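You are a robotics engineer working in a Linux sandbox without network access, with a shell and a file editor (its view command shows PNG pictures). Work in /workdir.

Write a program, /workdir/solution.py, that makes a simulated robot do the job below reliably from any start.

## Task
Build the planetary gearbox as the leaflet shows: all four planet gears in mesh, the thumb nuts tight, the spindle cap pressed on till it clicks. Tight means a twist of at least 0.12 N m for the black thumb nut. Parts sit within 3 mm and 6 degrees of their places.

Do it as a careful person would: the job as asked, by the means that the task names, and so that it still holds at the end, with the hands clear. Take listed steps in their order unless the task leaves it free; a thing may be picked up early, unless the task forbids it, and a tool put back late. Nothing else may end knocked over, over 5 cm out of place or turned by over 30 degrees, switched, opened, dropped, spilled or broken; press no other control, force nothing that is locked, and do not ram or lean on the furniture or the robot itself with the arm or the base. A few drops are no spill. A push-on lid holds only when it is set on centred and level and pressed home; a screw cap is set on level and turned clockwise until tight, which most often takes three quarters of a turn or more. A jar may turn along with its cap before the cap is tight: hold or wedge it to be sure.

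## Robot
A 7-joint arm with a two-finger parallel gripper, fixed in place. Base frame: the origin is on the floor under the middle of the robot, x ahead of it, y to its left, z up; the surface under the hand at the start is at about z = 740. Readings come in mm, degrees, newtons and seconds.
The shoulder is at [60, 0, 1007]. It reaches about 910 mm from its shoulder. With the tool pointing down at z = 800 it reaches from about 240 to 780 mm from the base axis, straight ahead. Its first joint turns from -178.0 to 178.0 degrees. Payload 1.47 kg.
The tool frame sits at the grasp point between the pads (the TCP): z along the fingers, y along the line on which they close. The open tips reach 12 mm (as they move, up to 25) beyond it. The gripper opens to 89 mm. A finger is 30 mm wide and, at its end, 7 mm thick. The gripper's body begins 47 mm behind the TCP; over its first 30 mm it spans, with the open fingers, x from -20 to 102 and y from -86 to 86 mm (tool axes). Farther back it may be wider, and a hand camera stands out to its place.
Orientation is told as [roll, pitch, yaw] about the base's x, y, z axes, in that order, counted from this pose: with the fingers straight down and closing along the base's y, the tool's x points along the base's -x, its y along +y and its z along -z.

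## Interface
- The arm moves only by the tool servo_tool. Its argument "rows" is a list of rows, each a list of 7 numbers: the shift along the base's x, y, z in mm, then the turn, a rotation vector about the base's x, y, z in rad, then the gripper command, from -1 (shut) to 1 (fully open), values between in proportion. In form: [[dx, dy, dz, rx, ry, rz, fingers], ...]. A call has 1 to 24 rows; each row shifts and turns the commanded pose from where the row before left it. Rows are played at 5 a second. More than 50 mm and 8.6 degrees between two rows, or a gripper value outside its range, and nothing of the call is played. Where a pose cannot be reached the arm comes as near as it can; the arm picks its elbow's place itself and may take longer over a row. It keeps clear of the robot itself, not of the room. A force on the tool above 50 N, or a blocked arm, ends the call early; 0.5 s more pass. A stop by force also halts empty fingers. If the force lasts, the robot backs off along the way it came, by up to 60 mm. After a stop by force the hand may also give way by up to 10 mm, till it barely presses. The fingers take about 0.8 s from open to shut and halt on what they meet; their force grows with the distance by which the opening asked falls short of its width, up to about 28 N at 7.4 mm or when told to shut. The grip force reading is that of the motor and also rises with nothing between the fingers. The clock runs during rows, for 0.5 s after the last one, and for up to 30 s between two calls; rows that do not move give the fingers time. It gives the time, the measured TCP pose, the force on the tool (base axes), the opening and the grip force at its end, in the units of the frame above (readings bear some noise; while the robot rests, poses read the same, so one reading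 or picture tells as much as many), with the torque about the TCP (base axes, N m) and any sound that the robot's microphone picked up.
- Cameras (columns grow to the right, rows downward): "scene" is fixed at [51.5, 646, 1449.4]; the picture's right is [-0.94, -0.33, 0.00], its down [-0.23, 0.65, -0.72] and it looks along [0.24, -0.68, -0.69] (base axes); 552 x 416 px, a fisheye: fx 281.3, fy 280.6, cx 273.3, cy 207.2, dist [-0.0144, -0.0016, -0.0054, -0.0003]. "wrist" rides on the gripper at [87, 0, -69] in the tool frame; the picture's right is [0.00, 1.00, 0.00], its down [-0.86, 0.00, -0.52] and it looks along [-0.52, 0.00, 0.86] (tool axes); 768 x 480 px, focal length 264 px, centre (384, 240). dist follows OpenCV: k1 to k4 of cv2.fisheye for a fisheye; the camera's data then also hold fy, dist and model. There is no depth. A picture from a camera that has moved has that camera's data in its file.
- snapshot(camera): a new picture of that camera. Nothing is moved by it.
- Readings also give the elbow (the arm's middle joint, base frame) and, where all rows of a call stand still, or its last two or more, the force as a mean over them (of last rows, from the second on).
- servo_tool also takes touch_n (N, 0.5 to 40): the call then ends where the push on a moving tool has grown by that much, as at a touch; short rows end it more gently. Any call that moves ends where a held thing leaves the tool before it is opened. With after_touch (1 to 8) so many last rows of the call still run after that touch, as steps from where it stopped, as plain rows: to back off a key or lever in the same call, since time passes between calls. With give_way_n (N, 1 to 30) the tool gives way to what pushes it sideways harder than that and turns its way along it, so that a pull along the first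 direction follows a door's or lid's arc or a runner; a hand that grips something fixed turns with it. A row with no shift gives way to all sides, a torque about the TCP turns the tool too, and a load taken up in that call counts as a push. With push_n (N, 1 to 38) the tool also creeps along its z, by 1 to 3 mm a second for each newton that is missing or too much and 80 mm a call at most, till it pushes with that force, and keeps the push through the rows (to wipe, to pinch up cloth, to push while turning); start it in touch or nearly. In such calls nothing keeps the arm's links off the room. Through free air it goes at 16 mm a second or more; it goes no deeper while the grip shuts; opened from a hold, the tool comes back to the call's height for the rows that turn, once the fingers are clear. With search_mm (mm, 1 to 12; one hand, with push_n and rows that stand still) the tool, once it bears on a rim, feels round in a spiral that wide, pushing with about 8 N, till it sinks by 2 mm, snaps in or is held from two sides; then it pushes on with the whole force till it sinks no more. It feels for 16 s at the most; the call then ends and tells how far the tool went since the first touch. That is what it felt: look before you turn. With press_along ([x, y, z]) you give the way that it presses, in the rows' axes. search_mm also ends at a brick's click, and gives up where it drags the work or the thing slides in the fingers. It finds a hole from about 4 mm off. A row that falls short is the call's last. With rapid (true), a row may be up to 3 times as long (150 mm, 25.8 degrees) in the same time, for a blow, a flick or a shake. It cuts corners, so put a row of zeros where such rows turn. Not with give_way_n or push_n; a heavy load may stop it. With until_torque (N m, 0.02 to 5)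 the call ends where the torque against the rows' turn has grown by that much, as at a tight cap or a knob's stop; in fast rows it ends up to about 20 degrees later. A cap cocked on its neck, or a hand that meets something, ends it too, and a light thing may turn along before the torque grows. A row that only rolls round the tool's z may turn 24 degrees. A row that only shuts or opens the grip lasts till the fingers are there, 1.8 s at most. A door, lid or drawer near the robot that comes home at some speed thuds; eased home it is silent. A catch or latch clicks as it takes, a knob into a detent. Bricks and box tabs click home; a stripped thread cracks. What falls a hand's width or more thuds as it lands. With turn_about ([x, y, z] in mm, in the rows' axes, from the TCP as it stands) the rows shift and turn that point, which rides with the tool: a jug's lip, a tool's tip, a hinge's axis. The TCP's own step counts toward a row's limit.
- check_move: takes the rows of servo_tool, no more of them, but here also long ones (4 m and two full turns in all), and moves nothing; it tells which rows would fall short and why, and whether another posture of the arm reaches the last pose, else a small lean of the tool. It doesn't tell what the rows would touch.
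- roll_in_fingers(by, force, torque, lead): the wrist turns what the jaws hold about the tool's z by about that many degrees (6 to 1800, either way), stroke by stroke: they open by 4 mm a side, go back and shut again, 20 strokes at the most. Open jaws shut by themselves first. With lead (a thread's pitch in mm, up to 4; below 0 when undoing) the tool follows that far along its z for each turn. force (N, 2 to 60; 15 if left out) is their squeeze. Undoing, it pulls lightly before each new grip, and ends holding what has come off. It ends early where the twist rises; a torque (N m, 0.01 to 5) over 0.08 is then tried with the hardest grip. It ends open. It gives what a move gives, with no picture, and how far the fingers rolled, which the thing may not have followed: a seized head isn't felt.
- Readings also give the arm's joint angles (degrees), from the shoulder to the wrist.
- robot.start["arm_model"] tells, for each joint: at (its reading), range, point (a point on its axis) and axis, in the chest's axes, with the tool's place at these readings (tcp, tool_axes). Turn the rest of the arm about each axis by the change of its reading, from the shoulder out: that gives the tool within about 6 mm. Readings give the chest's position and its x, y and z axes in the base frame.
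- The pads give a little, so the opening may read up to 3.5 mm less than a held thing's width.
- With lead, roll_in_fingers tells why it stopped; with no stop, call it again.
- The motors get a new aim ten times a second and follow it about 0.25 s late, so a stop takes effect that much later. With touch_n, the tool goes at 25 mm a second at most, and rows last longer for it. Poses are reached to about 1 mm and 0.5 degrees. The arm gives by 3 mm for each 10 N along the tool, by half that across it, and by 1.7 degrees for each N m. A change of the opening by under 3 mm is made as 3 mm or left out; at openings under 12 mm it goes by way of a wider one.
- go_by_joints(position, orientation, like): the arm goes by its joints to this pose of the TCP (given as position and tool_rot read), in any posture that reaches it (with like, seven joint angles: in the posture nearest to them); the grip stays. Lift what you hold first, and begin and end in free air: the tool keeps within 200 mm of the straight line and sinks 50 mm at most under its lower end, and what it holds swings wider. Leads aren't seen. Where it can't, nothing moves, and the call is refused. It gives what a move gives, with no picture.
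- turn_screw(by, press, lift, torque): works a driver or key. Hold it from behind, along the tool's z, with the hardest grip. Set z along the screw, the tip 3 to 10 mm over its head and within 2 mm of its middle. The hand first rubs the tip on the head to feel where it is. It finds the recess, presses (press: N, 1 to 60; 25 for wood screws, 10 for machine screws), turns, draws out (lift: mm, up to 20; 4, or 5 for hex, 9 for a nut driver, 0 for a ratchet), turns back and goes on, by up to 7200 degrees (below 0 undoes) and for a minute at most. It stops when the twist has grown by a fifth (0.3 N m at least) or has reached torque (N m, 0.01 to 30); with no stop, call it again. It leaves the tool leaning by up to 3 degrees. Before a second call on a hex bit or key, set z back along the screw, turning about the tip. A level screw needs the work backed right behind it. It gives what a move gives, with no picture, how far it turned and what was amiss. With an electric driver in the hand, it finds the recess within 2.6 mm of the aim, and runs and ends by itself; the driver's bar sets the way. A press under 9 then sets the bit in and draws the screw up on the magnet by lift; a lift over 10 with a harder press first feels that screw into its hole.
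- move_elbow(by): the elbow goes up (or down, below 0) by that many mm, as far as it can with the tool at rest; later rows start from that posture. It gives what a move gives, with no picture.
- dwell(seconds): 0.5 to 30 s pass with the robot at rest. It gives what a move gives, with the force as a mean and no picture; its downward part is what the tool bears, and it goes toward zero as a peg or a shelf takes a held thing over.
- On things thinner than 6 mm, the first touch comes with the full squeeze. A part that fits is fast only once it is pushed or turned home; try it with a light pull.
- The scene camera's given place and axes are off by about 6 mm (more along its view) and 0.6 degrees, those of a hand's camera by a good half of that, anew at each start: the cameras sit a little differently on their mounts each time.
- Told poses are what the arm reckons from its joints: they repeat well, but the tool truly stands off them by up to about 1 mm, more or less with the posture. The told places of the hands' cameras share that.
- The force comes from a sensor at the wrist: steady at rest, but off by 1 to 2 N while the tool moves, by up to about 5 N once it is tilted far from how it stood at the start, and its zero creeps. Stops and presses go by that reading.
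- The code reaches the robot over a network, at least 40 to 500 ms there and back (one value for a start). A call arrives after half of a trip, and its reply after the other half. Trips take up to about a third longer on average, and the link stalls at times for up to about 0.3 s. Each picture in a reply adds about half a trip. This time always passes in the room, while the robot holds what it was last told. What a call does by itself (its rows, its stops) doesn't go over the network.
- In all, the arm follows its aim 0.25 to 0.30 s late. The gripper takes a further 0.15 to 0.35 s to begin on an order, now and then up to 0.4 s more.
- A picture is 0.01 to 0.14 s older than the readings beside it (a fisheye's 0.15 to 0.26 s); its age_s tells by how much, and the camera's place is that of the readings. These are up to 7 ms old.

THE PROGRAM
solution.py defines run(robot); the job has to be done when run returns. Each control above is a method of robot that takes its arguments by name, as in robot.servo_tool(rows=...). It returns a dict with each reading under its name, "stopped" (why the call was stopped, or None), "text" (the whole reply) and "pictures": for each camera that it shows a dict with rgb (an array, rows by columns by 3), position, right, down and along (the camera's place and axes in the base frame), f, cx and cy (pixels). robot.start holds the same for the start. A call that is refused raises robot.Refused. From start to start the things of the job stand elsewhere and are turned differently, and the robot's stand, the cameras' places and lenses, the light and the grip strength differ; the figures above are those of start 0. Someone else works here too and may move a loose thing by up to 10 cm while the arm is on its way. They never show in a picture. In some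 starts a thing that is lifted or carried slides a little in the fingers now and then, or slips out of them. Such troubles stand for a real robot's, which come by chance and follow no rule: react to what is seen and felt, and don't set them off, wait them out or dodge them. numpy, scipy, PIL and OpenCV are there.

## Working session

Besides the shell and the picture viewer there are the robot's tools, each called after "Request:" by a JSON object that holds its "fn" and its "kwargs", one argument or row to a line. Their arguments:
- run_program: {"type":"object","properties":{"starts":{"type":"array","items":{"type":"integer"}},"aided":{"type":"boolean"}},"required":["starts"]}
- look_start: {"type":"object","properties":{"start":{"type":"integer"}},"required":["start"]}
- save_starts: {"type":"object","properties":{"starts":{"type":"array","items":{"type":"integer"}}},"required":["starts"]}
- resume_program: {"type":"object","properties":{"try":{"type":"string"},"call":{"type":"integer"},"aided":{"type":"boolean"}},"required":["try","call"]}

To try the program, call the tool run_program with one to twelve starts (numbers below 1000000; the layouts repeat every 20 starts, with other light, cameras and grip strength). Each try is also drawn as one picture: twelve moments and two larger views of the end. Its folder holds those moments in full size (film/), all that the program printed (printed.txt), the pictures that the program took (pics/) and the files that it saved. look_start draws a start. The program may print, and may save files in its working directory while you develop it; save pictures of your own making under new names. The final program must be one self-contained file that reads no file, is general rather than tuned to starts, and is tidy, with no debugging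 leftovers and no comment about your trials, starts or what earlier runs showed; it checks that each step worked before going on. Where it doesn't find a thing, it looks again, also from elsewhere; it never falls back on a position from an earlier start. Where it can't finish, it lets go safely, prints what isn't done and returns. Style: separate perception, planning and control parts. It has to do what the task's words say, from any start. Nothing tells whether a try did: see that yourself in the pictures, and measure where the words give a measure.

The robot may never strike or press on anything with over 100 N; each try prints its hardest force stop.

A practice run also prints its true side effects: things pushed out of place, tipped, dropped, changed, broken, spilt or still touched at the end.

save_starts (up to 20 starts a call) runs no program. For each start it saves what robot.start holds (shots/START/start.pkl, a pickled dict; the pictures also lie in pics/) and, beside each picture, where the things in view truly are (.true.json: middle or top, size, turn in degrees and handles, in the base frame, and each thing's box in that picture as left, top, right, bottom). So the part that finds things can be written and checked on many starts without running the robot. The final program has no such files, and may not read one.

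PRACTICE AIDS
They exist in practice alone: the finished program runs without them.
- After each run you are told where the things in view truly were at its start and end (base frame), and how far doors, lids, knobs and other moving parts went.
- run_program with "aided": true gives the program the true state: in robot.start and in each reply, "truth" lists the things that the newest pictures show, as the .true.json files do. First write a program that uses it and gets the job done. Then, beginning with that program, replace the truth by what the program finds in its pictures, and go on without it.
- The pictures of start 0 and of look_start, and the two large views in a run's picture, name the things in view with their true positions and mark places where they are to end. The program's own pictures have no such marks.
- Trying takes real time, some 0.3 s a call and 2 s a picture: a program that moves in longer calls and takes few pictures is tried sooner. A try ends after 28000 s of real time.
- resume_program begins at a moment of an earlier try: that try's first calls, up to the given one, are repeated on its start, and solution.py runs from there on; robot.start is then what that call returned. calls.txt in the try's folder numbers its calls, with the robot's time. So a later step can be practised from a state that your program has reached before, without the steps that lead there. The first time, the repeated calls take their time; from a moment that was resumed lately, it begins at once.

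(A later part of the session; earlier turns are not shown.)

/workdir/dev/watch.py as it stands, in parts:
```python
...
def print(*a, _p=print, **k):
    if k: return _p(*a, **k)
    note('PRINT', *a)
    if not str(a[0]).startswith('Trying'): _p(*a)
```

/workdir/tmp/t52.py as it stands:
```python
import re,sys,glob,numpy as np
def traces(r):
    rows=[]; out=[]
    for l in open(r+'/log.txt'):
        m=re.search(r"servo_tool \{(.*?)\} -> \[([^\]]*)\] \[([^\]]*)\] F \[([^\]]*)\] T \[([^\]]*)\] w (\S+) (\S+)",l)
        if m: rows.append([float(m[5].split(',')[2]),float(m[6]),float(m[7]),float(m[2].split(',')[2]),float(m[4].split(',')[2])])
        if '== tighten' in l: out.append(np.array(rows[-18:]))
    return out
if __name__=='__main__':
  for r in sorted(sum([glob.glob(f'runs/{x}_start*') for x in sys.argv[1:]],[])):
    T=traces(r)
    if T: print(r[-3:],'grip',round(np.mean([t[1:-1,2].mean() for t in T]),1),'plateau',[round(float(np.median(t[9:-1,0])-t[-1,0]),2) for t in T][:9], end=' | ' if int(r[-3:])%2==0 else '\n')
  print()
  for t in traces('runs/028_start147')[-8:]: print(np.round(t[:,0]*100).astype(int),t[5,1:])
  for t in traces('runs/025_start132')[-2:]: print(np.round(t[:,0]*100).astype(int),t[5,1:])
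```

```bash
cd /workdir && for s in 57 60 63 64; do echo "--- $s"; grep -h -A40 "EXP before roll" runs/016_start$s/log.txt | grep -E "EXP|roll_in" | cut -c1-520 | head -14; done
```

```text
--- 57
[595s #338] EXP before roll nut 18.0 base -44.0 [399.0, 252.0]
[614s #339]    roll_in_fingers {'by': 180, 'force': 40, 'torque': 0.18, 'lead': 1} -> [414.0, 200.8, 830.8] [-0.1, -0.4, -122.1] F [-0.37, -0.05, 0.23] T [0.01, -0.03, 0.0] w 37.1 0.2 q [14, 1, 16, 140, -1, 39, -28] {'fingers rolled': 59.0, 'strokes': 2} the twist at the wrist rose to the torque asked for 
[614s #339] EXP rolled time: 613.5 | position: [414.0, 200.8, 830.8] | tool_rot: [-0.1, -0.4, -122.1] | ft_force: [-0.2, -0.1, 0.1] | mean force: [-0.37, -0.05, 0.23] | torque: [0.01, -0.03, 0.0] | grip_width: 37.1 | grip_force: 0.2 | joint angles: [13.7, 1.4, 15.9, 140.4, -0.7, 38.6, -27.7] | elbow: [113.1, 28.0, 1299.1] | chest position: [-0.0, 0.0, 1006.8] | chest axes: [[1.0, 0.0, 0.0], [0.0, 1.0, 0.0], [0.0, 0.0, 1.0]] | fingers rolled: 5 nut -4.0 base -44.0 [399.0, 252.0]
[619s #344] EXP zero [-0.1, -0.07, 0.0] nut -4.0 base -44.0 [399.0, 252.0] press 0 height 8.5
[621s #346] EXP 5 Tz 0.05 F [-0.7, 0.7, 0.7] z 829.9 w 24.6 nut -5.0 base -44.0 [399.0, 252.0]
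[622s #347] EXP 10 Tz 0.11 F [0.4, 0.7, 0.1] z 829.9 w 24.6 nut -5.0 base -44.0 [399.0, 252.0]
[623s #348] EXP 15 Tz 0.12 F [-0.4, 0.6, 0.1] z 829.9 w 24.6 nut -5.0 base -44.0 [399.0, 252.0]
[624s #349] EXP 20 Tz 0.1 F [-0.6, 0.3, 0.4] z 829.9 w 24.6 nut -5.0 base -44.0 [399.0, 252.0]
[625s #350] EXP 25 Tz 0.16 F [-0.5, 0.6, 0.5] z 829.9 w 24.6 nut -5.0 base -44.0 [399.0, 252.0]
[626s #351] EXP 30 Tz 0.14 F [-0.7, -0.1, 0.3] z 829.9 w 24.6 nut -6.0 base -44.0 [399.0, 252.0]
[627s #352] EXP 35 Tz 0.1 F [-0.4, 0.3, 0.5] z 829.9 w 24.6 nut -6.0 base -44.0 [399.0, 252.0]
[628s #353] EXP 40 Tz 0.17 F [-0.2, 0.3, 0.3] z 829.9 w 24.6 nut -6.0 base -44.0 [399.0, 252.0]
[629s #354] EXP 45 Tz 0.11 F [-0.1, 0.3, 0.3] z 829.9 w 24.6 nut -7.0 base -44.0 [399.0, 252.0]
[630s #355] EXP 50 Tz 0.07 F [-0.3, 0.4, 0.2] z 829.9 w 24.6 nut -7.0 base -44.0 [399.0, 252.0]
--- 60
[621s #346] EXP before roll nut -69.0 base -39.0 [433.0, 303.0]
[637s #347]    roll_in_fingers {'by': 180, 'force': 40, 'torque': 0.18, 'lead': 1} -> [452.7, 253.1, 830.0] [-0.1, -0.1, -105.8] F [0.07, 0.14, -0.28] T [-0.04, -0.01, -0.02] w 37.2 0.0 q [13, 12, 20, 128, -6, 41, -37] {'fingers rolled': 38.0, 'strokes': 2} the twist at the wrist rose to the torque asked for 
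[637s #347] EXP rolled time: 637.3 | position: [452.7, 253.1, 830.0] | tool_rot: [-0.1, -0.1, -105.8] | ft_force: [0.0, 0.2, -0.4] | mean force: [0.07, 0.14, -0.28] | torque: [-0.04, -0.01, -0.02] | grip_width: 37.2 | grip_force: 0.0 | joint angles: [12.9, 11.9, 20.2, 127.7, -6.1, 41.4, -37.1] | elbow: [162.0, 41.9, 1284.0] | chest position: [0.2, 0.0, 1007.0] | chest axes: [[1.0, 0.0, 0.0], [0.0, 1.0, 0.0], [0.0, 0.0, 1.0]] | fingers rolled:  nut -93.0 base -39.0 [433.0, 303.0]
[643s #352] EXP zero [-0.03, 0.03, -0.01] nut -93.0 base -39.0 [433.0, 303.0] press 0 height 8.5
[646s #354] EXP 5 Tz 0.11 F [0.0, 0.3, 0.1] z 830.0 w 24.5 nut -93.0 base -39.0 [433.0, 302.0]
[647s #355] EXP 10 Tz 0.14 F [0.2, 0.1, -0.5] z 830.0 w 24.5 nut -93.0 base -39.0 [433.0, 302.0]
[648s #356] EXP 15 Tz 0.12 F [0.0, 0.1, -0.2] z 830.0 w 24.5 nut -94.0 base -39.0 [433.0, 302.0]
[649s #357] EXP 20 Tz 0.06 F [0.1, -0.1, -0.4] z 830.0 w 24.5 nut -94.0 base -39.0 [433.0, 302.0]
[650s #358] EXP 25 Tz 0.09 F [-0.3, -0.8, -0.1] z 830.0 w 24.5 nut -94.0 base -39.0 [433.0, 302.0]
[651s #359] EXP 30 Tz 0.18 F [0.3, 0.2, -0.3] z 829.9 w 24.5 nut -94.0 base -39.0 [433.0, 302.0]
[652s #360] EXP 35 Tz 0.08 F [-0.3, -1.7, -0.2] z 829.9 w 24.5 nut -95.0 base -39.0 [433.0, 302.0]
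[654s #361] EXP 40 Tz 0.14 F [-1.4, -1.5, -0.1] z 829.8 w 24.5 nut -95.0 base -39.0 [433.0, 302.0]
[655s #362] EXP 45 Tz 0.16 F [-0.5, -2.8, -0.1] z 829.8 w 24.5 nut -95.0 base -39.0 [433.0, 302.0]
[656s #363] EXP 50 Tz 0.08 F [-0.5, -2.3, -0.4] z 829.8 w 24.5 nut -96.0 base -39.0 [433.0, 302.0]
--- 63
[822s #397] EXP before roll nut 97.0 base -52.0 [461.0, 386.0]
[837s #398]    roll_in_fingers {'by': 180, 'force': 40, 'torque': 0.18, 'lead': 1} -> [468.7, 332.5, 829.5] [0.1, -0.2, -108.3] F [-0.1, 0.17, 0.21] T [0.0, -0.04, -0.01] w 37.5 0.0 q [7, 25, 34, 113, -19, 47, -19] {'fingers rolled': 10.0, 'strokes': 2} the twist at the wrist rose to the torque asked for 
[837s #398] EXP rolled time: 836.9 | position: [468.7, 332.5, 829.5] | tool_rot: [0.1, -0.2, -108.3] | ft_force: [-0.1, 0.2, 0.2] | mean force: [-0.1, 0.17, 0.21] | torque: [0.0, -0.04, -0.01] | grip_width: 37.5 | grip_force: 0.0 | joint angles: [7.2, 24.9, 34.5, 113.3, -19.2, 47.4, -19.3] | elbow: [218.0, 50.1, 1255.1] | chest position: [0.1, 0.1, 1007.0] | chest axes: [[1.0, 0.0, 0.0], [0.0, 1.0, 0.0], [0.0, 0.0, 1.0]] | fingers rolled: 10.0 nut 74.0 base -52.0 [461.0, 386.0]
[844s #403] EXP zero [0.02, -0.05, -0.01] nut 74.0 base -52.0 [461.0, 386.0] press 0 height 8.5
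[847s #405] EXP 5 Tz 0.14 F [-0.5, -0.5, 0.5] z 829.7 w 24.3 nut 69.0 base -52.0 [461.0, 386.0]
[848s #406] EXP 10 Tz 0.15 F [-0.2, -0.3, 0.3] z 829.7 w 24.3 nut 67.0 base -52.0 [461.0, 386.0]
[850s #407] EXP 15 Tz 0.13 F [0.3, 0.8, 0.3] z 829.7 w 24.3 nut 67.0 base -52.0 [461.0, 386.0]
[851s #408] EXP 20 Tz 0.09 F [0.2, 0.1, 0.9] z 829.7 w 24.3 nut 66.0 base -52.0 [461.0, 386.0]
[852s #409] EXP 25 Tz 0.18 F [0.4, 0.4, 0.5] z 829.7 w 24.3 nut 66.0 base -52.0 [461.0, 386.0]
[854s #410] EXP 30 Tz 0.12 F [0.0, 0.1, 0.3] z 829.6 w 24.3 nut 66.0 base -52.0 [461.0, 386.0]
[855s #411] EXP 35 Tz 0.14 F [-0.8, -0.8, 0.7] z 829.6 w 24.3 nut 66.0 base -52.0 [461.0, 386.0]
[856s #412] EXP 40 Tz 0.09 F [0.0, 0.0, 0.6] z 829.5 w 24.3 nut 65.0 base -52.0 [461.0, 386.0]
[858s #413] EXP 45 Tz 0.12 F [-0.1, 0.4, 0.3] z 829.4 w 24.3 nut 65.0 base -52.0 [461.0, 386.0]
[859s #414] EXP 50 Tz 0.09 F [0.0, 0.2, 0.5] z 829.4 w 24.3 nut 65.0 base -52.0 [461.0, 386.0]
--- 64
[715s #341] EXP before roll nut -53.0 base -63.0 [484.0, 216.0]
[731s #342]    roll_in_fingers {'by': 180, 'force': 40, 'torque': 0.18, 'lead': 1} -> [480.5, 162.2, 830.3] [-0.1, 0.1, -102.8] F [0.14, 0.13, 0.44] T [-0.01, 0.01, 0.0] w 37.1 0.1 q [-2, 9, 23, 131, -5, 40, -52] {'fingers rolled': 27.0, 'strokes': 2} the twist at the wrist rose to the torque asked for 
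[731s #342] EXP rolled time: 730.9 | position: [480.5, 162.2, 830.3] | tool_rot: [-0.1, 0.1, -102.8] | ft_force: [0.1, 0.1, 0.4] | mean force: [0.14, 0.13, 0.44] | torque: [-0.01, 0.01, 0.0] | grip_width: 37.1 | grip_force: 0.1 | joint angles: [-2.1, 9.2, 23.2, 131.4, -5.3, 40.3, -52.3] | elbow: [154.9, 16.9, 1289.1] | chest position: [0.1, -0.0, 1007.0] | chest axes: [[1.0, 0.0, 0.0], [0.0, 1.0, 0.0], [0.0, 0.0, 1.0]] | fingers rolled: 27.0 | s nut -74.0 base -63.0 [484.0, 216.0]
[738s #347] EXP zero [-0.04, 0.04, 0.01] nut -74.0 base -63.0 [484.0, 216.0] press 0 height 8.5
[741s #349] EXP 5 Tz 0.15 F [0.0, -3.1, 0.4] z 829.8 w 24.5 nut -74.0 base -63.0 [484.0, 215.0]
[742s #350] EXP 10 Tz 0.16 F [-0.6, -3.5, 0.7] z 829.8 w 24.5 nut -75.0 base -63.0 [484.0, 215.0]
[744s #351] EXP 15 Tz 0.17 F [-0.5, -3.4, 0.6] z 829.7 w 24.5 nut -76.0 base -63.0 [484.0, 215.0]
[745s #352] EXP 20 Tz 0.09 F [-3.0, -2.7, 1.9] z 829.6 w 24.5 nut -76.0 base -63.0 [484.0, 215.0]
[746s #353] EXP 25 Tz 0.12 F [-1.6, -3.3, 0.9] z 829.5 w 24.5 nut -76.0 base -63.0 [484.0, 215.0]
[748s #354] EXP 30 Tz 0.12 F [-0.1, -2.6, 0.7] z 829.5 w 24.5 nut -77.0 base -63.0 [484.0, 215.0]
[749s #355] EXP 35 Tz 0.11 F [-0.7, -2.7, 0.8] z 829.5 w 24.5 nut -77.0 base -63.0 [484.0, 215.0]
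[750s #356] EXP 40 Tz 0.11 F [-2.2, -3.2, 0.3] z 829.5 w 24.5 nut -77.0 base -63.0 [484.0, 215.0]
[752s #357] EXP 45 Tz 0.16 F [-1.3, -1.7, 0.9] z 829.5 w 24.5 nut -77.0 base -63.0 [484.0, 215.0]
[753s #358] EXP 50 Tz 0.15 F [-3.1, -2.1, 0.8] z 829.6 w 24.5 nut -78.0 base -63.0 [484.0, 215.0]
```

```bash
cd /workdir && python tmp/t52.py 024 025 028; cat src/15_parts.py | head -50
```

```text
120 grip 27.8 plateau [0.14, 0.16, 0.13] | 121 grip 26.9 plateau [0.14, 0.15, 0.02, 0.13]
122 grip 22.9 plateau [0.02, 0.15, 0.14, 0.16] | 123 grip 28.0 plateau [0.14, 0.15, 0.17]
124 grip 27.9 plateau [0.12, 0.13, 0.1, 0.13] | 125 grip 28.0 plateau [0.16, 0.15, 0.15]
126 grip 23.9 plateau [0.14, 0.13, 0.1] | 127 grip 27.8 plateau [0.11, 0.14, 0.13]
128 grip 27.9 plateau [0.13, 0.16, 0.16] | 130 grip 27.9 plateau [0.15, 0.13, 0.12] | 132 grip 27.9 plateau [0.19, 0.18, 0.15] | 133 grip 28.0 plateau [0.17, 0.17, 0.15]
134 grip 21.9 plateau [0.12, 0.12, 0.12] | 135 grip 27.9 plateau [0.14, 0.17, 0.11]
136 grip 27.9 plateau [0.02, 0.18, 0.18, 0.14] | 137 grip 27.9 plateau [0.16, 0.01, 0.15, 0.17]
138 grip 27.8 plateau [0.18, 0.16, 0.14] | 139 grip 27.9 plateau [0.17, 0.18, 0.17]
140 grip 27.9 plateau [0.15, 0.14, 0.14] | 141 grip 25.9 plateau [0.11, 0.14, 0.14]
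142 grip 27.9 plateau [0.15, 0.13, 0.14, 0.12] | 143 grip 27.9 plateau [0.11, 0.11, 0.12]
144 grip 27.9 plateau [0.16, 0.15, 0.14] | 145 grip 26.9 plateau [0.16, 0.13, 0.14]
146 grip 27.9 plateau [0.18, 0.16, 0.17] | 147 grip 19.9 plateau [0.11, 0.09, 0.1, 0.1, 0.09, 0.11, 0.01, 0.08, 0.07]
148 grip 27.9 plateau [0.2, 0.18, 0.18] | 149 grip 28.0 plateau [0.18, 0.17, 0.17]
150 grip 23.0 plateau [0.13, 0.13, 0.11] | 151 grip 27.9 plateau [0.14, 0.14, 0.14]
152 grip 27.9 plateau [0.12, 0.12, 0.12] | 153 grip 27.9 plateau [0.17, 0.17, 0.18]
154 grip 28.0 plateau [0.17, 0.19, 0.18] | 155 grip 27.8 plateau [0.16]

[ 4 13 18 15 14 14 12 10  9 10 10 10 16 10 13 18 12  4] [ 2.440e+01  2.020e+01  8.294e+02 -1.000e-01]
[ 0  6  5  8 10 11  7 10 14 12 13 12  9 10 15  7 10  2] [ 2.440e+01  2.000e+01  8.294e+02 -1.000e-01]
[ 9 15 13 10  9 12  8  9 13 13 14 14  9 10  9  7 11  2] [ 2.440e+01  2.000e+01  8.296e+02 -3.000e-01]
[ 2 12 14 11  9 10  9  9  9 12  9 13 14  7 11 10  6  2] [ 2.440e+01  1.990e+01  8.299e+02 -1.000e-01]
[ 1 12 15 12  9 10  7  8 11 10 10 11 10 11 10 10 11  2] [ 24.4  19.9 829.9   0. ]
[-2 14 11 14 13  7 13 10  9 13 13 10 13 14  7  9 10  2] [ 24.4  19.8 829.9   0. ]
[ 0 16 12 10 13  6 10 12  7 10 13 10 12 14  9  7 13  1] [2.440e+01 1.980e+01 8.299e+02 2.000e-01]
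[ 4  9 13 14 17 13 10  9  9 12 10 14 12 15 11  7  8  2] [2.440e+01 2.000e+01 8.291e+02 2.000e-01]
[ 1  4  8 14 13 15 24 15 18 13 18 19 19 22 22 22 18  1] [2.440e+01 2.830e+01 8.293e+02 6.000e-01]
[ 5  6  4  6 16 12 22 17 12 14 20 25 16 14 24 18 17  2] [2.440e+01 2.780e+01 8.291e+02 6.000e-01]

# =============================================================================
# The parts, each with its origin in the middle of its underside
# =============================================================================

LEAFLET_WIDTH, LEAFLET_DEPTH, LEAFLET_HEIGHT = 420.0, 193.0, 265.0
STUDS = [54.5 * towards(a) for a in (90, 210, 330)]
PINS = [24.0 * towards(a) for a in (0, 90, 180, 270)]
GEAR = toothed(12, [(9.6, 1.35), (11.3, 1.5), (12.7, 1.15), (14.0, 0.4)])
RING_BORE = toothed(36, [(34.9, 2.6), (36.7, 1.55), (38.7, 0.65)], phase=5)


def bracket_arm(stud):
    along, across = unit(stud[:2]), unit([-stud[1], stud[0]])
    end = [stud[:2] + 9.6 * (np.sin(a) * along - np.cos(a) * across) for a in np.linspace(0, np.pi, 13)]
    return np.array([-9.6 * across, *end, 9.6 * across])


def hull(*outlines):
    return cv2.convexHull(np.vstack(outlines).astype(np.float32))[:, 0].astype(float)


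SHAPES = {
    "base": Shape([Prism(rectangle(132, 132), 0, 9), rod(4, 8, 76, tip=(2.8, 2.5))]
                  + [rod(2.9, 8, 62.4, stud, tip=(2.05, 2)) for stud in STUDS], spacing=2.0),
    "bearing": Shape([rod(10.8, 0, 7)], [rod(4.1, 0, 7)], spacing=0.8, marks=[rod(6.3, 0, 7), rod(9, 0, 7)]),
    "carrier": Shape([rod(30, 0, 6)] + [rod(3, 5, 24.2, pin, tip=(1.9, 2.2)) for pin in PINS], [rod(4.2, 0, 6)]),
    "ring": Shape([rod(46.5, 0, 26.8)] + [rod(8.5, 0, 38.6, stud) for stud in STUDS],
                  [Prism(RING_BORE, 0, 26.8, ribbed=False)] + [rod(3.3, 0, 38.6, stud) for stud in STUDS], spacing=1.5),
    "sun": Shape([Prism(GEAR, 0, 14), rod(9, 13, 33.8), Prism(circle(8.35, count=6), 33, 42)], [rod(4.4, 0, 42)],
                 spacing=0.8),
    "planet": Shape([Prism(GEAR, 0, 13.7), rod(6.9, 13, 22.7)], [rod(3.2, 0, 22.7)], spacing=0.8),
    "bracket": Shape([rod(17, 0, 7.5)] + [Prism(bracket_arm(stud), 0, 7.5) for stud in STUDS],
                     [rod(9.7, 0, 7.5)] + [rod(3.6, 0, 7.5, stud) for stud in STUDS], spacing=1.5),
    "nut": Shape([rod(6.5, 0, 6), rod(12.15, 5.5, 14)], [rod(3.35, 0, 14)], spacing=0.8),
    "crank": Shape([Prism(hull(circle(13), circle(8, (30, 0))), 0, 8), rod(7.5, 7, 32, (30, 0), tip=(6, 2))],
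                   [Prism(circle(8.9, count=6), 0, 8)]),
    "cap": Shape([rod(8.95, 0, 15, tip=(7.1, 2.3))], [rod(4, 0, 9)], spacing=0.8),
    "hexagon": Shape([Prism(circle(8.35, count=6), 33.8, 42)], spacing=0.6),  # the top of the sun by itself
}
```

```bash
cd /workdir && ls runs/028_start147 runs/028_start147/film | head -40; grep -n -E "== (tighten|run_down|lower|choose)" runs/028_start147/log.txt | sed -n '18,50p' | cut -c1-150
```

```text
runs/028_start147:
calls.txt
film
film.png
log.pkl
log.txt
pics
printed.txt
solution.py

runs/028_start147/film:
00_0s.png
01_56s.png
02_94s.png
03_156s.png
04_226s.png
05_358s.png
06_500s.png
07_722s.png
08_845s.png
09_1041s.png
10_1226s.png
11_1497s.png
342:[426s #214] == choose (bracket) -> (<bracket p[ 475.34 -381.57  749.05] yaw30.2 tilt0.3 s0.75>, <grip w19 c0.0 lean0 p[ 0.  35.  26.4]>, True)  cp
358:[448s #225] == lower  -> -0.85  cpu0.0
365:[452s #228] == choose (nut) -> (<nut p[ 414.29 -209.08  748.24] yaw18.0 tilt0.0 s0.73>, <grip w24 c0.5 lean0 p[ 0.   0.  32.6]>, True)  cpu1.5
381:[473s #239] == lower  -> 5.24  cpu0.0
440:[593s #297] == tighten  -> 0.13  cpu0.1
467:[626s #323] == tighten  -> 0.13  cpu0.1
494:[661s #349] == tighten  -> 0.12  cpu0.1
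521:[694s #375] == tighten  -> 0.14  cpu0.1
548:[727s #401] == tighten  -> 0.12  cpu0.1
575:[761s #427] == tighten  -> 0.14  cpu0.1
576:[761s #427] == run_down  -> 0.14  cpu0.5
580:[764s #429] == choose (nut) -> (<nut p[ 362.23 -364.74  748.18] yaw8.7 tilt0.1 s0.74>, <grip w24 c0.5 lean0 p[ 0.   0.  32.6]>, True)  cpu1.2
597:[788s #441] == lower  -> 5.36  cpu0.0
646:[876s #489] == tighten  -> 0.02  cpu0.1
683:[938s #525] == tighten  -> 0.11  cpu0.1
710:[972s #551] == tighten  -> 0.11  cpu0.1
737:[1005s #577] == tighten  -> 0.14  cpu0.1
764:[1040s #603] == tighten  -> 0.12  cpu0.1
791:[1073s #629] == tighten  -> 0.14  cpu0.1
792:[1073s #629] == run_down  -> 0.14  cpu0.6
796:[1076s #631] == choose (nut) -> (<nut p[ 328.2  -420.02  746.58] yaw4.0 tilt51.0 s0.66>, <grip w24 c0.8 lean0 p[ 5.   0.  32.6]>, True)  cpu2.3
813:[1105s #643] == lower  -> 5.13  cpu0.0
867:[1220s #696] == tighten  -> 0.13  cpu0.1
894:[1253s #722] == tighten  -> 0.13  cpu0.1
921:[1287s #748] == tighten  -> 0.12  cpu0.1
948:[1320s #774] == tighten  -> 0.13  cpu0.1
975:[1353s #800] == tighten  -> 0.12  cpu0.1
1002:[1386s #826] == tighten  -> 0.15  cpu0.1
1029:[1419s #852] == tighten  -> 0.15  cpu0.1
1030:[1419s #852] == run_down  -> 0.15  cpu0.7
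1039:[1427s #858] == choose (crank) -> (<crank p[ 491.78 -267.39  748.51] yaw121.4 tilt0.3 s0.74>, <grip w26 c0.0 lean0 p[ 0.   0.  26.2]>, True)  cpu
1055:[1448s #869] == lower  -> -1.22  cpu0.0
1067:[1454s #875] == choose (cap) -> (<cap p[ 391.28 -421.77  749.39] yaw1.8 tilt0.1 s0.75>, <grip w18 c0.0 lean0 p[ 0.   0.  29.2]>, True)  cpu0.9
```

```bash
cd /workdir && cat > tmp/t53.py <<'E'
import re,numpy as np
for s in (57,60,63,64):
    rows=[];out=[]
    for l in open(f'runs/016_start{s}/log.txt'):
        if 'EXP zero' in l:
            m=re.search(r'nut (\S+) base (\S+)',l); rows=[]; z=float(m[1])-float(m[2]) if m[1]!='None' else 0; tag=l.split('press')[1].strip()
        m=re.search(r'EXP (\d+) Tz (\S+) .* nut (\S+) base (\S+)',l)
        if m and m[3]!='None': rows.append((int(round((z-(float(m[3])-float(m[4]))+180)%360-180)),int(round(100*float(m[2])))))
        if 'EXP open' in l and len(rows)>10: print(s,tag,' '.join(f'{a}:{b}' for a,b in rows))
E
python tmp/t53.py
```

```text
57 0 height 8.5 5:5 10:5 15:6 19:10 22:13 24:12 24:8 24:8 25:9 25:6 25:11 25:11 25:12 26:10 26:12 26:13 26:5 27:9
57 2 height 8.5 5:6 10:10 12:8 12:9 14:10 17:11 17:8 17:10 18:11 20:14 20:12 21:17 21:10 21:10 22:7 22:10 22:7 22:14
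57 0 height 8.5 1:5 1:11 1:12 1:10 1:16 2:14 2:10 2:17 3:11 3:7 3:11 3:13 3:9 3:13 4:15 4:10 4:11 4:13
60 0 height 8.5 5:5 10:2 15:11 20:13 24:13 24:11 24:14 24:11 25:-2 25:8 25:9 25:7 25:8 25:15 26:14 26:12 26:13 26:11
60 2 height 8.5 5:3 9:6 14:11 17:12 20:13 23:17 23:12 24:13 24:20 24:14 25:10 25:11 25:10 25:11 25:15 26:18 26:15 26:14
60 0 height 8.5 0:11 0:14 1:12 1:6 1:9 1:18 2:8 2:14 2:16 3:8 3:9 3:12 3:7 3:7 3:12 4:15 4:11 4:13
63 0 height 8.5 5:7 10:10 15:14 18:18 19:19 19:16 20:16 20:16 20:11 21:12 21:14 21:12 21:17 22:15 22:14 22:13 23:16 23:14
63 2 height 8.5 4:10 8:-3 12:12 14:14 15:19 17:17 19:17 19:14 20:18 20:18 20:11 21:14 21:13 21:13 21:12 22:16 22:16 22:18
63 0 height 8.5 5:14 7:15 7:13 8:9 8:18 8:12 8:14 9:9 9:12 9:9 9:19 10:14 10:14 10:13 11:14 11:6 11:10 11:11
64 0 height 8.5 5:5 9:4 14:11 20:12 24:19 26:22 27:21 27:10 28:15 28:10 28:11 28:13 29:20 29:15 29:15 30:17 30:13 30:9
64 2 height 8.5 5:10 10:5 13:8 15:9 18:12 21:17 24:20 26:17 26:12 26:16 27:13 27:11 27:12 27:12 27:9 28:14 28:17 28:15
64 0 height 8.5 0:15 1:16 2:17 2:9 2:12 3:12 3:11 3:11 3:16 4:15 4:18 4:17 5:14 5:9 5:14 5:10 5:10 6:15
```

```bash
cd /workdir && sed -n 381,441p runs/028_start147/log.txt | cut -c1-250 | sed -e 's/ q \[[^]]*\]//' -e 's/servo_tool//' | awk 'NR<4 || NR>26'; ls dev
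```

```text
[473s #239] == lower  -> 5.24  cpu0.0
[480s #240]     {'until_torque': 0.1, 'n': 24, 'd': [0.1, 1.0, -1.7]} -> [352.2, -93.9, 833.4] [-0.1, -0.6, 110.2] F [-2.6, 1.3, 1.3] T [-0.01, 0.1, 0.02] w 24.4 20.0   
[483s #241]     {'until_torque': 0.1, 'n': 12, 'd': [0.4, -0.6, -0.2]} -> [352.8, -94.1, 833.0] [0.1, 0.0, 22.2] F [-2.5, 2.0, 1.0] T [-0.08, 0.1, 0.02] w 24.4 19.7   
[536s #265]     {'n': 2, 'd': [0.0, 0.0, 0.0]} -> [352.3, -94.4, 830.4] [-0.2, 0.0, -52.9] F [-0.27, -0.12, 0.01] T [-0.11, 0.13, 0.0] w 24.4 20.0   
[540s #266]     {'until_torque': 0.06, 'n': 13, 'd': [0.0, -0.0, -0.8]} -> [352.2, -94.4, 829.3] [0.1, -0.1, 16.8] F [0.1, 0.8, 0.0] T [-0.1, 0.1, 0.03] w 24.4 19.6   
[541s #267]     {'n': 2, 'd': [0.0, 0.0, 0.0]} -> [352.2, -94.3, 829.3] [0.1, -0.1, 16.9] F [0.59, 0.53, -0.3] T [-0.07, 0.11, 0.01] w 33.5 0.0   
[545s #268]     {'n': 13, 'd': [0.0, 0.0, 0.0]} -> [352.6, -94.6, 829.3] [0.0, -0.3, -52.7] F [0.6, 0.7, -0.4] T [-0.1, 0.09, 0.01] w 33.5 0.0   
[546s #269]     {'n': 1, 'd': [0.0, 0.0, 0.0]} -> [352.4, -94.7, 829.3] [0.0, -0.3, -52.8] F [0.54, 0.72, -0.36] T [-0.08, 0.07, 0.0] w 33.5 0.0   
[548s #270]     {'n': 2, 'd': [0.0, 0.0, 0.0]} -> [352.4, -94.8, 829.3] [-0.1, -0.3, -52.8] F [0.35, 0.53, -0.24] T [-0.11, 0.08, -0.01] w 24.4 20.3   
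[552s #271]     {'until_torque': 0.06, 'n': 13, 'd': [0.0, -0.0, -0.8]} -> [352.7, -94.3, 828.2] [0.0, 0.0, 17.1] F [0.3, 0.3, -0.4] T [-0.13, 0.12, 0.01] w 24.4 19.8   
[554s #272]     {'n': 2, 'd': [0.0, 0.0, 0.0]} -> [352.7, -94.4, 828.2] [0.0, 0.0, 17.1] F [0.73, 0.59, -0.41] T [-0.08, 0.12, 0.01] w 33.5 0.0   
[557s #273]     {'n': 13, 'd': [0.0, 0.0, 0.0]} -> [352.8, -94.7, 828.0] [0.1, -0.1, -52.7] F [0.7, 0.4, 0.1] T [-0.05, 0.12, 0.0] w 33.5 0.2   
[558s #274]     {'n': 1, 'd': [0.0, 0.0, 0.0]} -> [352.8, -94.7, 828.0] [0.1, -0.1, -52.9] F [0.84, 0.79, -0.3] T [-0.11, 0.13, 0.0] w 33.5 0.0   
[560s #275]     {'n': 2, 'd': [0.0, 0.0, 0.0]} -> [352.2, -94.8, 827.7] [0.0, 0.0, -53.0] F [0.05, 0.23, 0.06] T [-0.16, 0.22, 0.01] w 24.4 19.9   
[565s #276]     {'until_torque': 0.06, 'n': 24, 'd': [0.0, -0.0, -0.8]} -> [352.1, -94.3, 827.5] [-0.1, -0.4, 119.2] F [0.6, 1.7, -0.3] T [-0.13, 0.15, 0.01] w 24.4 20.3 {'stopped in row 17': 'the torque gr
[567s #277]     {'n': 2, 'd': [0.0, 0.0, 0.0]} -> [352.0, -94.3, 827.5] [-0.1, -0.4, 119.2] F [0.72, 0.78, -0.31] T [-0.09, 0.1, 0.0] w 33.5 0.1   
[569s #278]     {'n': 8, 'd': [0.0, 0.0, 0.0]} -> [352.1, -93.9, 827.4] [0.1, 0.5, -52.8] F [0.4, 0.6, -0.2] T [-0.08, 0.07, 0.01] w 33.5 0.2   
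[570s #279]     {'n': 2, 'd': [0.5, -0.3, 2.0]} -> [352.9, -94.4, 829.4] [0.0, -0.2, -53.1] F [0.7, 0.9, -0.2] T [-0.13, 0.11, 0.0] w 33.5 0.1   
[572s #280]     {'n': 2, 'd': [0.0, 0.0, 0.0]} -> [352.4, -94.7, 829.3] [-0.1, -0.2, -53.2] F [-0.04, 0.14, 0.0] T [-0.12, 0.18, 0.01] w 24.4 19.7   
[573s #281]     {'n': 2, 'd': [0.0, 0.0, 0.0]} -> [352.1, -94.6, 829.3] [-0.1, -0.2, -58.1] F [0.3, 0.7, -0.1] T [-0.09, 0.13, 0.06] w 24.4 19.5   
[575s #282]     {'n': 2, 'd': [0.0, 0.0, 0.0]} -> [352.1, -94.7, 829.2] [-0.1, -0.2, -62.8] F [0.7, 0.3, -0.3] T [-0.08, 0.12, 0.05] w 24.4 19.9   
[576s #283]     {'n': 2, 'd': [0.0, 0.0, 0.0]} -> [352.0, -94.7, 829.2] [0.0, -0.2, -67.9] F [0.4, 0.9, -0.3] T [-0.09, 0.05, 0.05] w 24.4 19.7   
[577s #284]     {'n': 2, 'd': [0.0, 0.0, 0.0]} -> [352.0, -94.7, 829.2] [0.1, -0.2, -72.7] F [0.5, 0.5, -0.3] T [-0.09, 0.08, 0.07] w 24.4 19.4   
[578s #285]     {'n': 2, 'd': [0.0, 0.0, 0.0]} -> [352.0, -94.5, 829.2] [0.1, -0.2, -77.6] F [0.3, 1.0, -0.2] T [-0.13, 0.1, 0.09] w 24.4 19.6   
[580s #286]     {'n': 2, 'd': [0.0, 0.0, 0.0]} -> [352.0, -94.7, 829.2] [0.1, -0.2, -82.8] F [0.7, 0.4, 0.0] T [-0.1, 0.09, 0.09] w 24.4 19.6   
[581s #287]     {'n': 2, 'd': [0.0, 0.0, 0.0]} -> [351.9, -94.5, 829.2] [0.1, -0.2, -87.8] F [1.0, 1.0, 0.0] T [-0.12, 0.17, 0.08] w 24.4 19.5   
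[582s #288]     {'n': 2, 'd': [0.0, 0.0, 0.0]} -> [352.0, -94.9, 829.2] [0.0, -0.2, -93.0] F [0.3, 0.5, -0.2] T [-0.09, 0.15, 0.07] w 24.4 19.9   
[583s #289]     {'n': 2, 'd': [0.0, 0.0, 0.0]} -> [352.0, -94.6, 829.2] [-0.1, -0.3, -97.8] F [-0.6, -1.4, -0.2] T [-0.16, 0.09, 0.03] w 24.4 19.9   
[584s #290]     {'n': 2, 'd': [0.0, 0.0, 0.0]} -> [352.0, -94.5, 829.2] [-0.2, 0.1, -102.8] F [-1.6, 0.7, 0.4] T [-0.11, 0.16, 0.11] w 24.4 19.6   
[586s #291]     {'n': 2, 'd': [0.0, 0.0, 0.0]} -> [352.1, -94.5, 829.2] [-0.2, 0.1, -107.8] F [0.3, 0.9, -0.2] T [-0.11, 0.12, 0.13] w 24.4 20.1   
[587s #292]     {'n': 2, 'd': [0.0, 0.0, 0.0]} -> [352.0, -94.5, 829.2] [-0.2, 0.1, -112.9] F [0.6, 0.6, -0.3] T [-0.1, 0.13, 0.11] w 24.4 19.8   
[588s #293]     {'n': 2, 'd': [0.0, 0.0, 0.0]} -> [352.1, -94.4, 829.1] [-0.2, 0.1, -117.8] F [0.5, 0.7, -0.1] T [-0.06, 0.13, 0.13] w 24.4 19.2   
[589s #294]     {'n': 2, 'd': [0.0, 0.0, 0.0]} -> [352.1, -94.4, 829.1] [-0.2, 0.1, -122.7] F [0.3, 1.0, -0.2] T [-0.12, 0.09, 0.11] w 24.4 20.1   
[590s #295]     {'n': 2, 'd': [0.0, 0.0, 0.0]} -> [352.2, -94.3, 829.1] [-0.2, 0.1, -127.9] F [0.9, 0.9, -0.4] T [-0.11, 0.1, 0.06] w 24.4 19.9   
[592s #296]     {'n': 2, 'd': [0.0, 0.0, 0.0]} -> [352.3, -94.2, 829.1] [-0.2, 0.1, -132.6] F [0.3, 0.9, 0.2] T [-0.1, 0.12, 0.1] w 24.4 20.2   
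[593s #297]     {'n': 2, 'd': [0.0, 0.0, 0.0]} -> [352.3, -94.2, 829.1] [-0.2, 0.1, -133.2] F [0.72, 0.67, -0.22] T [-0.09, 0.1, 0.0] w 33.5 0.0   
[593s #297] == tighten  -> 0.13  cpu0.1
[594s #298]     {'n': 2, 'd': [0.0, 0.0, 0.0]} -> [352.3, -94.2, 829.1] [-0.2, 0.1, -133.2] F [0.73, 0.69, -0.21] T [-0.11, 0.1, 0.01] w 33.5 0.0   
ba.py
collect.py
exp1.py
exp2.py
exp3.py
exp4.py
exp5.py
exp6.py
exp7.py
lib.py
seg.sh
shapefit.py
show.sh
sum.py
trace.py
watch.py
```

```bash
cd /workdir && cp solution.py tmp/solution_028.py && cat > dev/exp8.py <<'E'
import numpy as np
def run(robot):
    log=open('log.txt','w')
    S={'r':robot.start,'f':-0.25,'T':robot.start.get('truth'),'rolled':0.0}
    def call(name,**k):
        r=getattr(robot,name)(**k)
        if 'position' in r: S['r']=r
        if r.get('truth'): S['T']=r['truth']
        return r
    def rows(R,**k):
        for i in range(0,len(R),24): call('servo_tool',rows=[[*map(float,x),S['f']] for x in R[i:i+24]],**k)
    Z=[0]*6
    P0=np.array(robot.start['position']); Y0=robot.start['tool_rot'][2]
    def roll(a,step,**k):
        n=int(np.ceil(abs(a)/step)); rows([[0,0,0,0,0,-np.radians(a)/n]]*n,**k)
    def home(dz=0):
        a=(S['r']['tool_rot'][2]-Y0)%360
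        if 1<a<359: 
            if a>345: roll(-(360-a),23.5)
            else: roll(-(360-a),23.5)
        d=P0+[0,0,dz]-np.array(S['r']['position']); rows([[*d,0,0,0],Z])
    def grip(): S['f']=-1.0; rows([Z,Z])
    def opn(): S['f']=-0.25; rows([Z,Z])
    def nut():
        n=[t for t in S['T'] if t['name']=='black thumb nut' and np.linalg.norm(np.array(t['centre'][:2])-P0[:2])<12]
        b=[t for t in S['T'] if t['name']=='gearbox base']
        return (n[0]['yaw']-b[0]['yaw'], b[0]['yaw']) if n and b else (np.nan,np.nan)
    call('snapshot',camera='wrist'); call('snapshot',camera='scene')
    rows([Z]); A0=nut()[0]
    ang=lambda: round((A0-nut()[0]+180)%360-180)
    def note(*a): print(*a,file=log,flush=True)
    zs=[]
    for _ in range(12): rows([Z]); zs.append(S['r']['torque'][2])
    note('zero',zs,nut(),[t for t in S['T'] if t['name']=='black thumb nut'][:1])
    def loosen():
        opn(); home(); roll(100,23.5); grip()
        for _ in range(3):
            if ang()<=5: break
            roll(-min(ang()+2,30),2.5)
        a=ang(); opn(); home(); return a
    def steps(n,step,m=1):
        out=[]
        for _ in range(n):
            roll(step,2.5); t=[S['r']['torque'][2]]
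            for _ in range(m-1): rows([Z]); t.append(S['r']['torque'][2])
            out.append(f"{ang()}:"+'/'.join(str(round(100*x)) for x in t))
        return ' '.join(out)
    grip(); note('calib',steps(22,2,3)); note('more',steps(10,5)); opn()
    def trial(name,f,dz=0):
        a=loosen()
        if dz: home(dz)
        r=f(); opn(); note(name,'from',a,'to',ang(),'base',nut()[1],r or '')
    def rif(**k):
        roll(90,23.5); r=call('roll_in_fingers',**k); return (r.get('fingers rolled'),r.get('strokes'),r['stopped'])
    trial('steps16',lambda:(grip(),steps(16,5))[1])
    trial('slow120',lambda:(grip(),roll(120,5))[1])
    trial('fast240',lambda:(grip(),roll(240,23.5))[1])
    trial('rif60/0.2',lambda:rif(by=180,force=60,torque=0.2,lead=1))
    trial('rif60/0.4',lambda:rif(by=180,force=60,torque=0.4,lead=1))
    trial('rif60/0.13',lambda:rif(by=180,force=60,torque=0.13,lead=1))
    trial('low',lambda:(grip(),steps(16,5))[1],-3.5)
    trial('high',lambda:(grip(),steps(16,5))[1],3)
    trial('steps32',lambda:(grip(),steps(32,5))[1])
    print('done')
E
cp dev/exp8.py solution.py
```

```text
(no output)
```

Request:
{"fn": "resume_program", "kwargs": {
  "try": "028_start147",
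  "call": 279,
  "aided": true
}}

```text
start 147: the program ran to its end; ended at 1007 s after 290 calls; force stops 0; side effects: none; picture: runs/029_start147/film.png
truly, at the start (base frame, mm): gearbox base middle [406.0, -99.0, 778.0], turned 84.0 degrees; thrust bearing middle [342.0, 50.0, 759.0], turned -86.0 degrees; planet carrier middle [483.0, 24.0, 760.0], turned 76.0 degrees; ring gear middle [519.0, 262.0, 766.0], turned -162.0 degrees; sun gear middle [320.0, 104.0, 770.0], turned -67.0 degrees; planet gear middle [347.0, 280.0, 757.0], turned 82.0 degrees; planet gear middle [313.0, 159.0, 760.0], turned -116.0 degrees; planet gear middle [298.0, -224.0, 752.0], turned 96.0 degrees; planet gear middle [355.0, -276.0, 760.0], turned 151.0 degrees; top bracket middle [489.0, -381.0, 753.0], turned -90.0 degrees; gearbox crank middle [485.0, -257.0, 765.0], turned 121.0 degrees; black thumb nut middle [414.0, -209.0, 756.0], turned -127.0 degrees; black thumb nut middle [362.0, -365.0, 756.0], turned 85.0 degrees; spindle cap middle [391.0, -422.0, 756.0], turned -27.0 degrees; gearbox leaflet middle [710.0, -83.0, 873.0], turned -87.0 degrees; gear board middle [415.0, 151.0, 750.0], turned -86.0 degrees
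truly, at the end (base frame, mm): gearbox base middle [405.0, -100.0, 778.0], turned 84.0 degrees; planet carrier middle [405.0, -99.0, 769.0], turned -6.0 degrees; ring gear middle [409.0, -107.0, 769.0], turned -156.0 degrees; sun gear middle [405.0, -99.0, 784.0], turned -97.0 degrees; planet gear middle [381.0, -97.0, 774.0], turned 41.0 degrees; planet gear middle [408.0, -76.0, 774.0], turned 129.0 degrees; planet gear middle [403.0, -123.0, 774.0], turned -139.0 degrees; planet gear middle [429.0, -102.0, 774.0], turned -170.0 degrees; top bracket middle [414.0, -88.0, 793.0], turned -36.0 degrees; gearbox crank middle [485.0, -257.0, 765.0], turned 121.0 degrees; black thumb nut middle [351.0, -94.0, 803.0], turned -173.0 degrees; cover board middle [440.0, -327.0, 744.0], turned -90.0 degrees; gear board middle [415.0, 151.0, 750.0], turned -86.0 degrees; gearbox leaflet middle [710.0, -83.0, 873.0], turned -87.0 degrees
done
```

```bash
cd /workdir && cat runs/029_start147/log.txt
```

```text
zero [0.0, 0.01, 0.0, 0.0, 0.0, 0.0, 0.0, 0.0, 0.0, 0.0, 0.01, 0.01] (-229.0, 84.0) [{'name': 'black thumb nut', 'centre': [352.0, -94.0, 803.0], 'size': [25.0, 25.0, 14.0], 'yaw': -145.0, 'tilt': 0, 'foot_top_z': [796.0, 810.0]}]
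calib 2:4/2/4 3:6/1/2 6:4/3/2 8:5/3/3 9:7/4/2 11:8/4/3 13:8/4/3 16:7/4/3 17:9/4/3 20:9/5/4 21:10/5/4 22:9/5/4 22:9/3/3 22:7/5/1 22:9/5/1 22:9/7/4 22:10/3/3 23:10/6/4 23:9/5/4 23:7/3/3 23:8/7/1 23:5/3/2
more 23:12 24:10 25:11 25:11 25:12 25:10 26:10 26:7 26:9 26:11
steps16 from 5 to 27 base 84.0 10:7 15:6 20:7 24:10 25:13 25:10 25:7 25:13 26:8 26:12 26:10 26:12 27:10 27:11 27:9 27:8
slow120 from -2 to 26 base 84.0 
fast240 from -2 to 31 base 84.0 
rif60/0.2 from 29 to 30 base 84.0 (180.0, 2, None)
rif60/0.4 from 28 to 29 base 84.0 (180.0, 2, None)
rif60/0.13 from 6 to 25 base 84.0 (12.0, 2, 'the twist at the wrist rose to the torque asked for')
low from -2 to 25 base 84.0 3:7 8:8 12:8 16:9 16:9 18:9 20:8 20:7 21:10 22:13 24:13 25:12 25:12 25:12 25:8 25:9
high from -2 to 26 base 84.0 3:6 8:5 13:7 18:6 18:9 19:9 20:12 21:7 21:11 22:12 25:11 25:10 25:10 25:13 25:9 26:7
steps32 from -2 to 28 base 84.0 3:7 8:8 12:10 15:7 16:10 18:8 21:10 21:8 21:12 22:14 24:14 25:11 25:12 25:12 25:7 25:10 26:9 26:8 26:11 26:12 26:9 26:13 27:8 27:10 27:11 27:8 27:8 27:10 28:4 28:17 28:12 28:15
```

```bash
cd /workdir && python - <<'E'
s=open('dev/exp8.py').read()
a=s.index("    grip(); note('calib'"); b=s.index("    print('done')")
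s=s[:a]+'''    grip(); note('steps',steps(16,5)); opn()
    def stroke(step,**k):
        home(); grip(); y=S['r']['tool_rot'][2]; roll(288,step,**k); st=S['r']['stopped']; t=S['r']['torque'][2]
        went=round((y-S['r']['tool_rot'][2])%360); opn(); note('stroke',step,k,'went',went,'nut',ang(),'T',t,'base',nut()[1],'w',S['r']['grip_width'],str(st)[:60])
    stroke(24,until_torque=0.15); stroke(24,until_torque=0.18); stroke(24,until_torque=0.21); stroke(24); stroke(24); stroke(24,until_torque=0.25)
    stroke(12,until_torque=0.15); stroke(12,until_torque=0.18)
    try:
        stroke(25.7,rapid=True); stroke(48,rapid=True); stroke(72,rapid=True)
    except robot.Refused as e: note('refused',e); opn()
    home(); grip(); roll(-0.1,1); opn()
    home(); roll(250,23.5); grip(); roll(-96,24); note('loosened',ang()); opn()
    home(); grip(); note('steps',steps(24,5)); opn()
'''+s[b:]
open('dev/exp9.py','w').write(s); open('solution.py','w').write(s)
E
```

```text
(no output)
```

Request:
{"fn": "resume_program", "kwargs": {
  "try": "028_start147",
  "call": 279,
  "aided": true
}}

```text
start 147: the program ran to its end; ended at 776 s after 120 calls; force stops 0; side effects: none; picture: runs/030_start147/film.png
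truly, at the start (base frame, mm): gearbox base middle [406.0, -99.0, 778.0], turned 84.0 degrees; thrust bearing middle [342.0, 50.0, 759.0], turned -86.0 degrees; planet carrier middle [483.0, 24.0, 760.0], turned 76.0 degrees; ring gear middle [519.0, 262.0, 766.0], turned -162.0 degrees; sun gear middle [320.0, 104.0, 770.0], turned -67.0 degrees; planet gear middle [347.0, 280.0, 757.0], turned 82.0 degrees; planet gear middle [313.0, 159.0, 760.0], turned -116.0 degrees; planet gear middle [298.0, -224.0, 752.0], turned 96.0 degrees; planet gear middle [355.0, -276.0, 760.0], turned 151.0 degrees; top bracket middle [489.0, -381.0, 753.0], turned -90.0 degrees; gearbox crank middle [485.0, -257.0, 765.0], turned 121.0 degrees; black thumb nut middle [414.0, -209.0, 756.0], turned -127.0 degrees; black thumb nut middle [362.0, -365.0, 756.0], turned 85.0 degrees; spindle cap middle [391.0, -422.0, 756.0], turned -27.0 degrees; gearbox leaflet middle [710.0, -83.0, 873.0], turned -87.0 degrees; gear board middle [415.0, 151.0, 750.0], turned -86.0 degrees
truly, at the end (base frame, mm): gearbox base middle [405.0, -99.0, 778.0], turned 83.0 degrees; planet carrier middle [405.0, -99.0, 769.0], turned -7.0 degrees; ring gear middle [408.0, -107.0, 769.0], turned -157.0 degrees; sun gear middle [405.0, -99.0, 784.0], turned -97.0 degrees; planet gear middle [381.0, -96.0, 774.0], turned 39.0 degrees; planet gear middle [408.0, -76.0, 774.0], turned 128.0 degrees; planet gear middle [402.0, -123.0, 774.0], turned -140.0 degrees; planet gear middle [429.0, -102.0, 774.0], turned -172.0 degrees; top bracket middle [413.0, -88.0, 793.0], turned -37.0 degrees; gearbox crank middle [485.0, -257.0, 765.0], turned 121.0 degrees; black thumb nut middle [351.0, -93.0, 803.0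], turned 174.0 degrees; black thumb nut middle [322.0, -420.0, 751.0], turned -41.0 degrees; black thumb nut middle [362.0, -365.0, 756.0], turned 85.0 degrees; cover board middle [440.0, -327.0, 744.0], turned -90.0 degrees; gear board middle [415.0, 151.0, 750.0], turned -86.0 degrees; gearbox leaflet middle [710.0, -83.0, 873.0], turned -87.0 degrees
done
```

```bash
cd /workdir && cat runs/030_start147/log.txt | cut -c1-260
```

```text
zero [0.01, 0.0, 0.01, 0.01, 0.0, 0.0, 0.0, 0.0, 0.0, 0.01, 0.01, 0.01] (-229.0, 84.0) [{'name': 'black thumb nut', 'centre': [352.0, -94.0, 803.0], 'size': [25.0, 25.0, 14.0], 'yaw': -145.0, 'tilt': 0, 'foot_top_z': [796.0, 810.0]}]
steps 4:5 9:4 15:9 19:7 22:9 22:8 22:11 23:5 23:7 23:10 25:14 25:9 25:12 26:11 26:6 26:10
stroke 24 {'until_torque': 0.15} went 59 nut 29 T -0.07 base 84.0 w 33.2 stopped in row 3: the torque grew by the amount asked; the c
stroke 24 {'until_torque': 0.18} went 288 nut 33 T 0.11 base 84.0 w 33.2 None
stroke 24 {'until_torque': 0.21} went 288 nut 35 T 0.05 base 84.0 w 33.5 None
stroke 24 {} went 288 nut 37 T 0.07 base 84.0 w 33.5 None
stroke 24 {} went 288 nut 37 T 0.11 base 83.0 w 33.5 None
stroke 24 {'until_torque': 0.25} went 288 nut 38 T 0.08 base 83.0 w 33.5 None
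stroke 12 {'until_torque': 0.15} went 288 nut 39 T 0.07 base 83.0 w 33.5 None
stroke 12 {'until_torque': 0.18} went 250 nut 40 T -0.07 base 83.0 w 33.5 stopped in row 22: the torque grew by the amount asked; the 
stroke 25.7 {'rapid': True} went 288 nut 40 T 0.11 base 83.0 w 33.5 None
refused row 1 steps farther than a row can; nothing moved
loosened 39
steps 39:11 39:10 39:8 39:9 39:13 39:11 39:13 40:12 40:10 40:10 40:12 40:10 40:11 40:13 40:13 40:15 40:14 40:11 40:9 40:12 40:9 40:12 40:14 40:10
```

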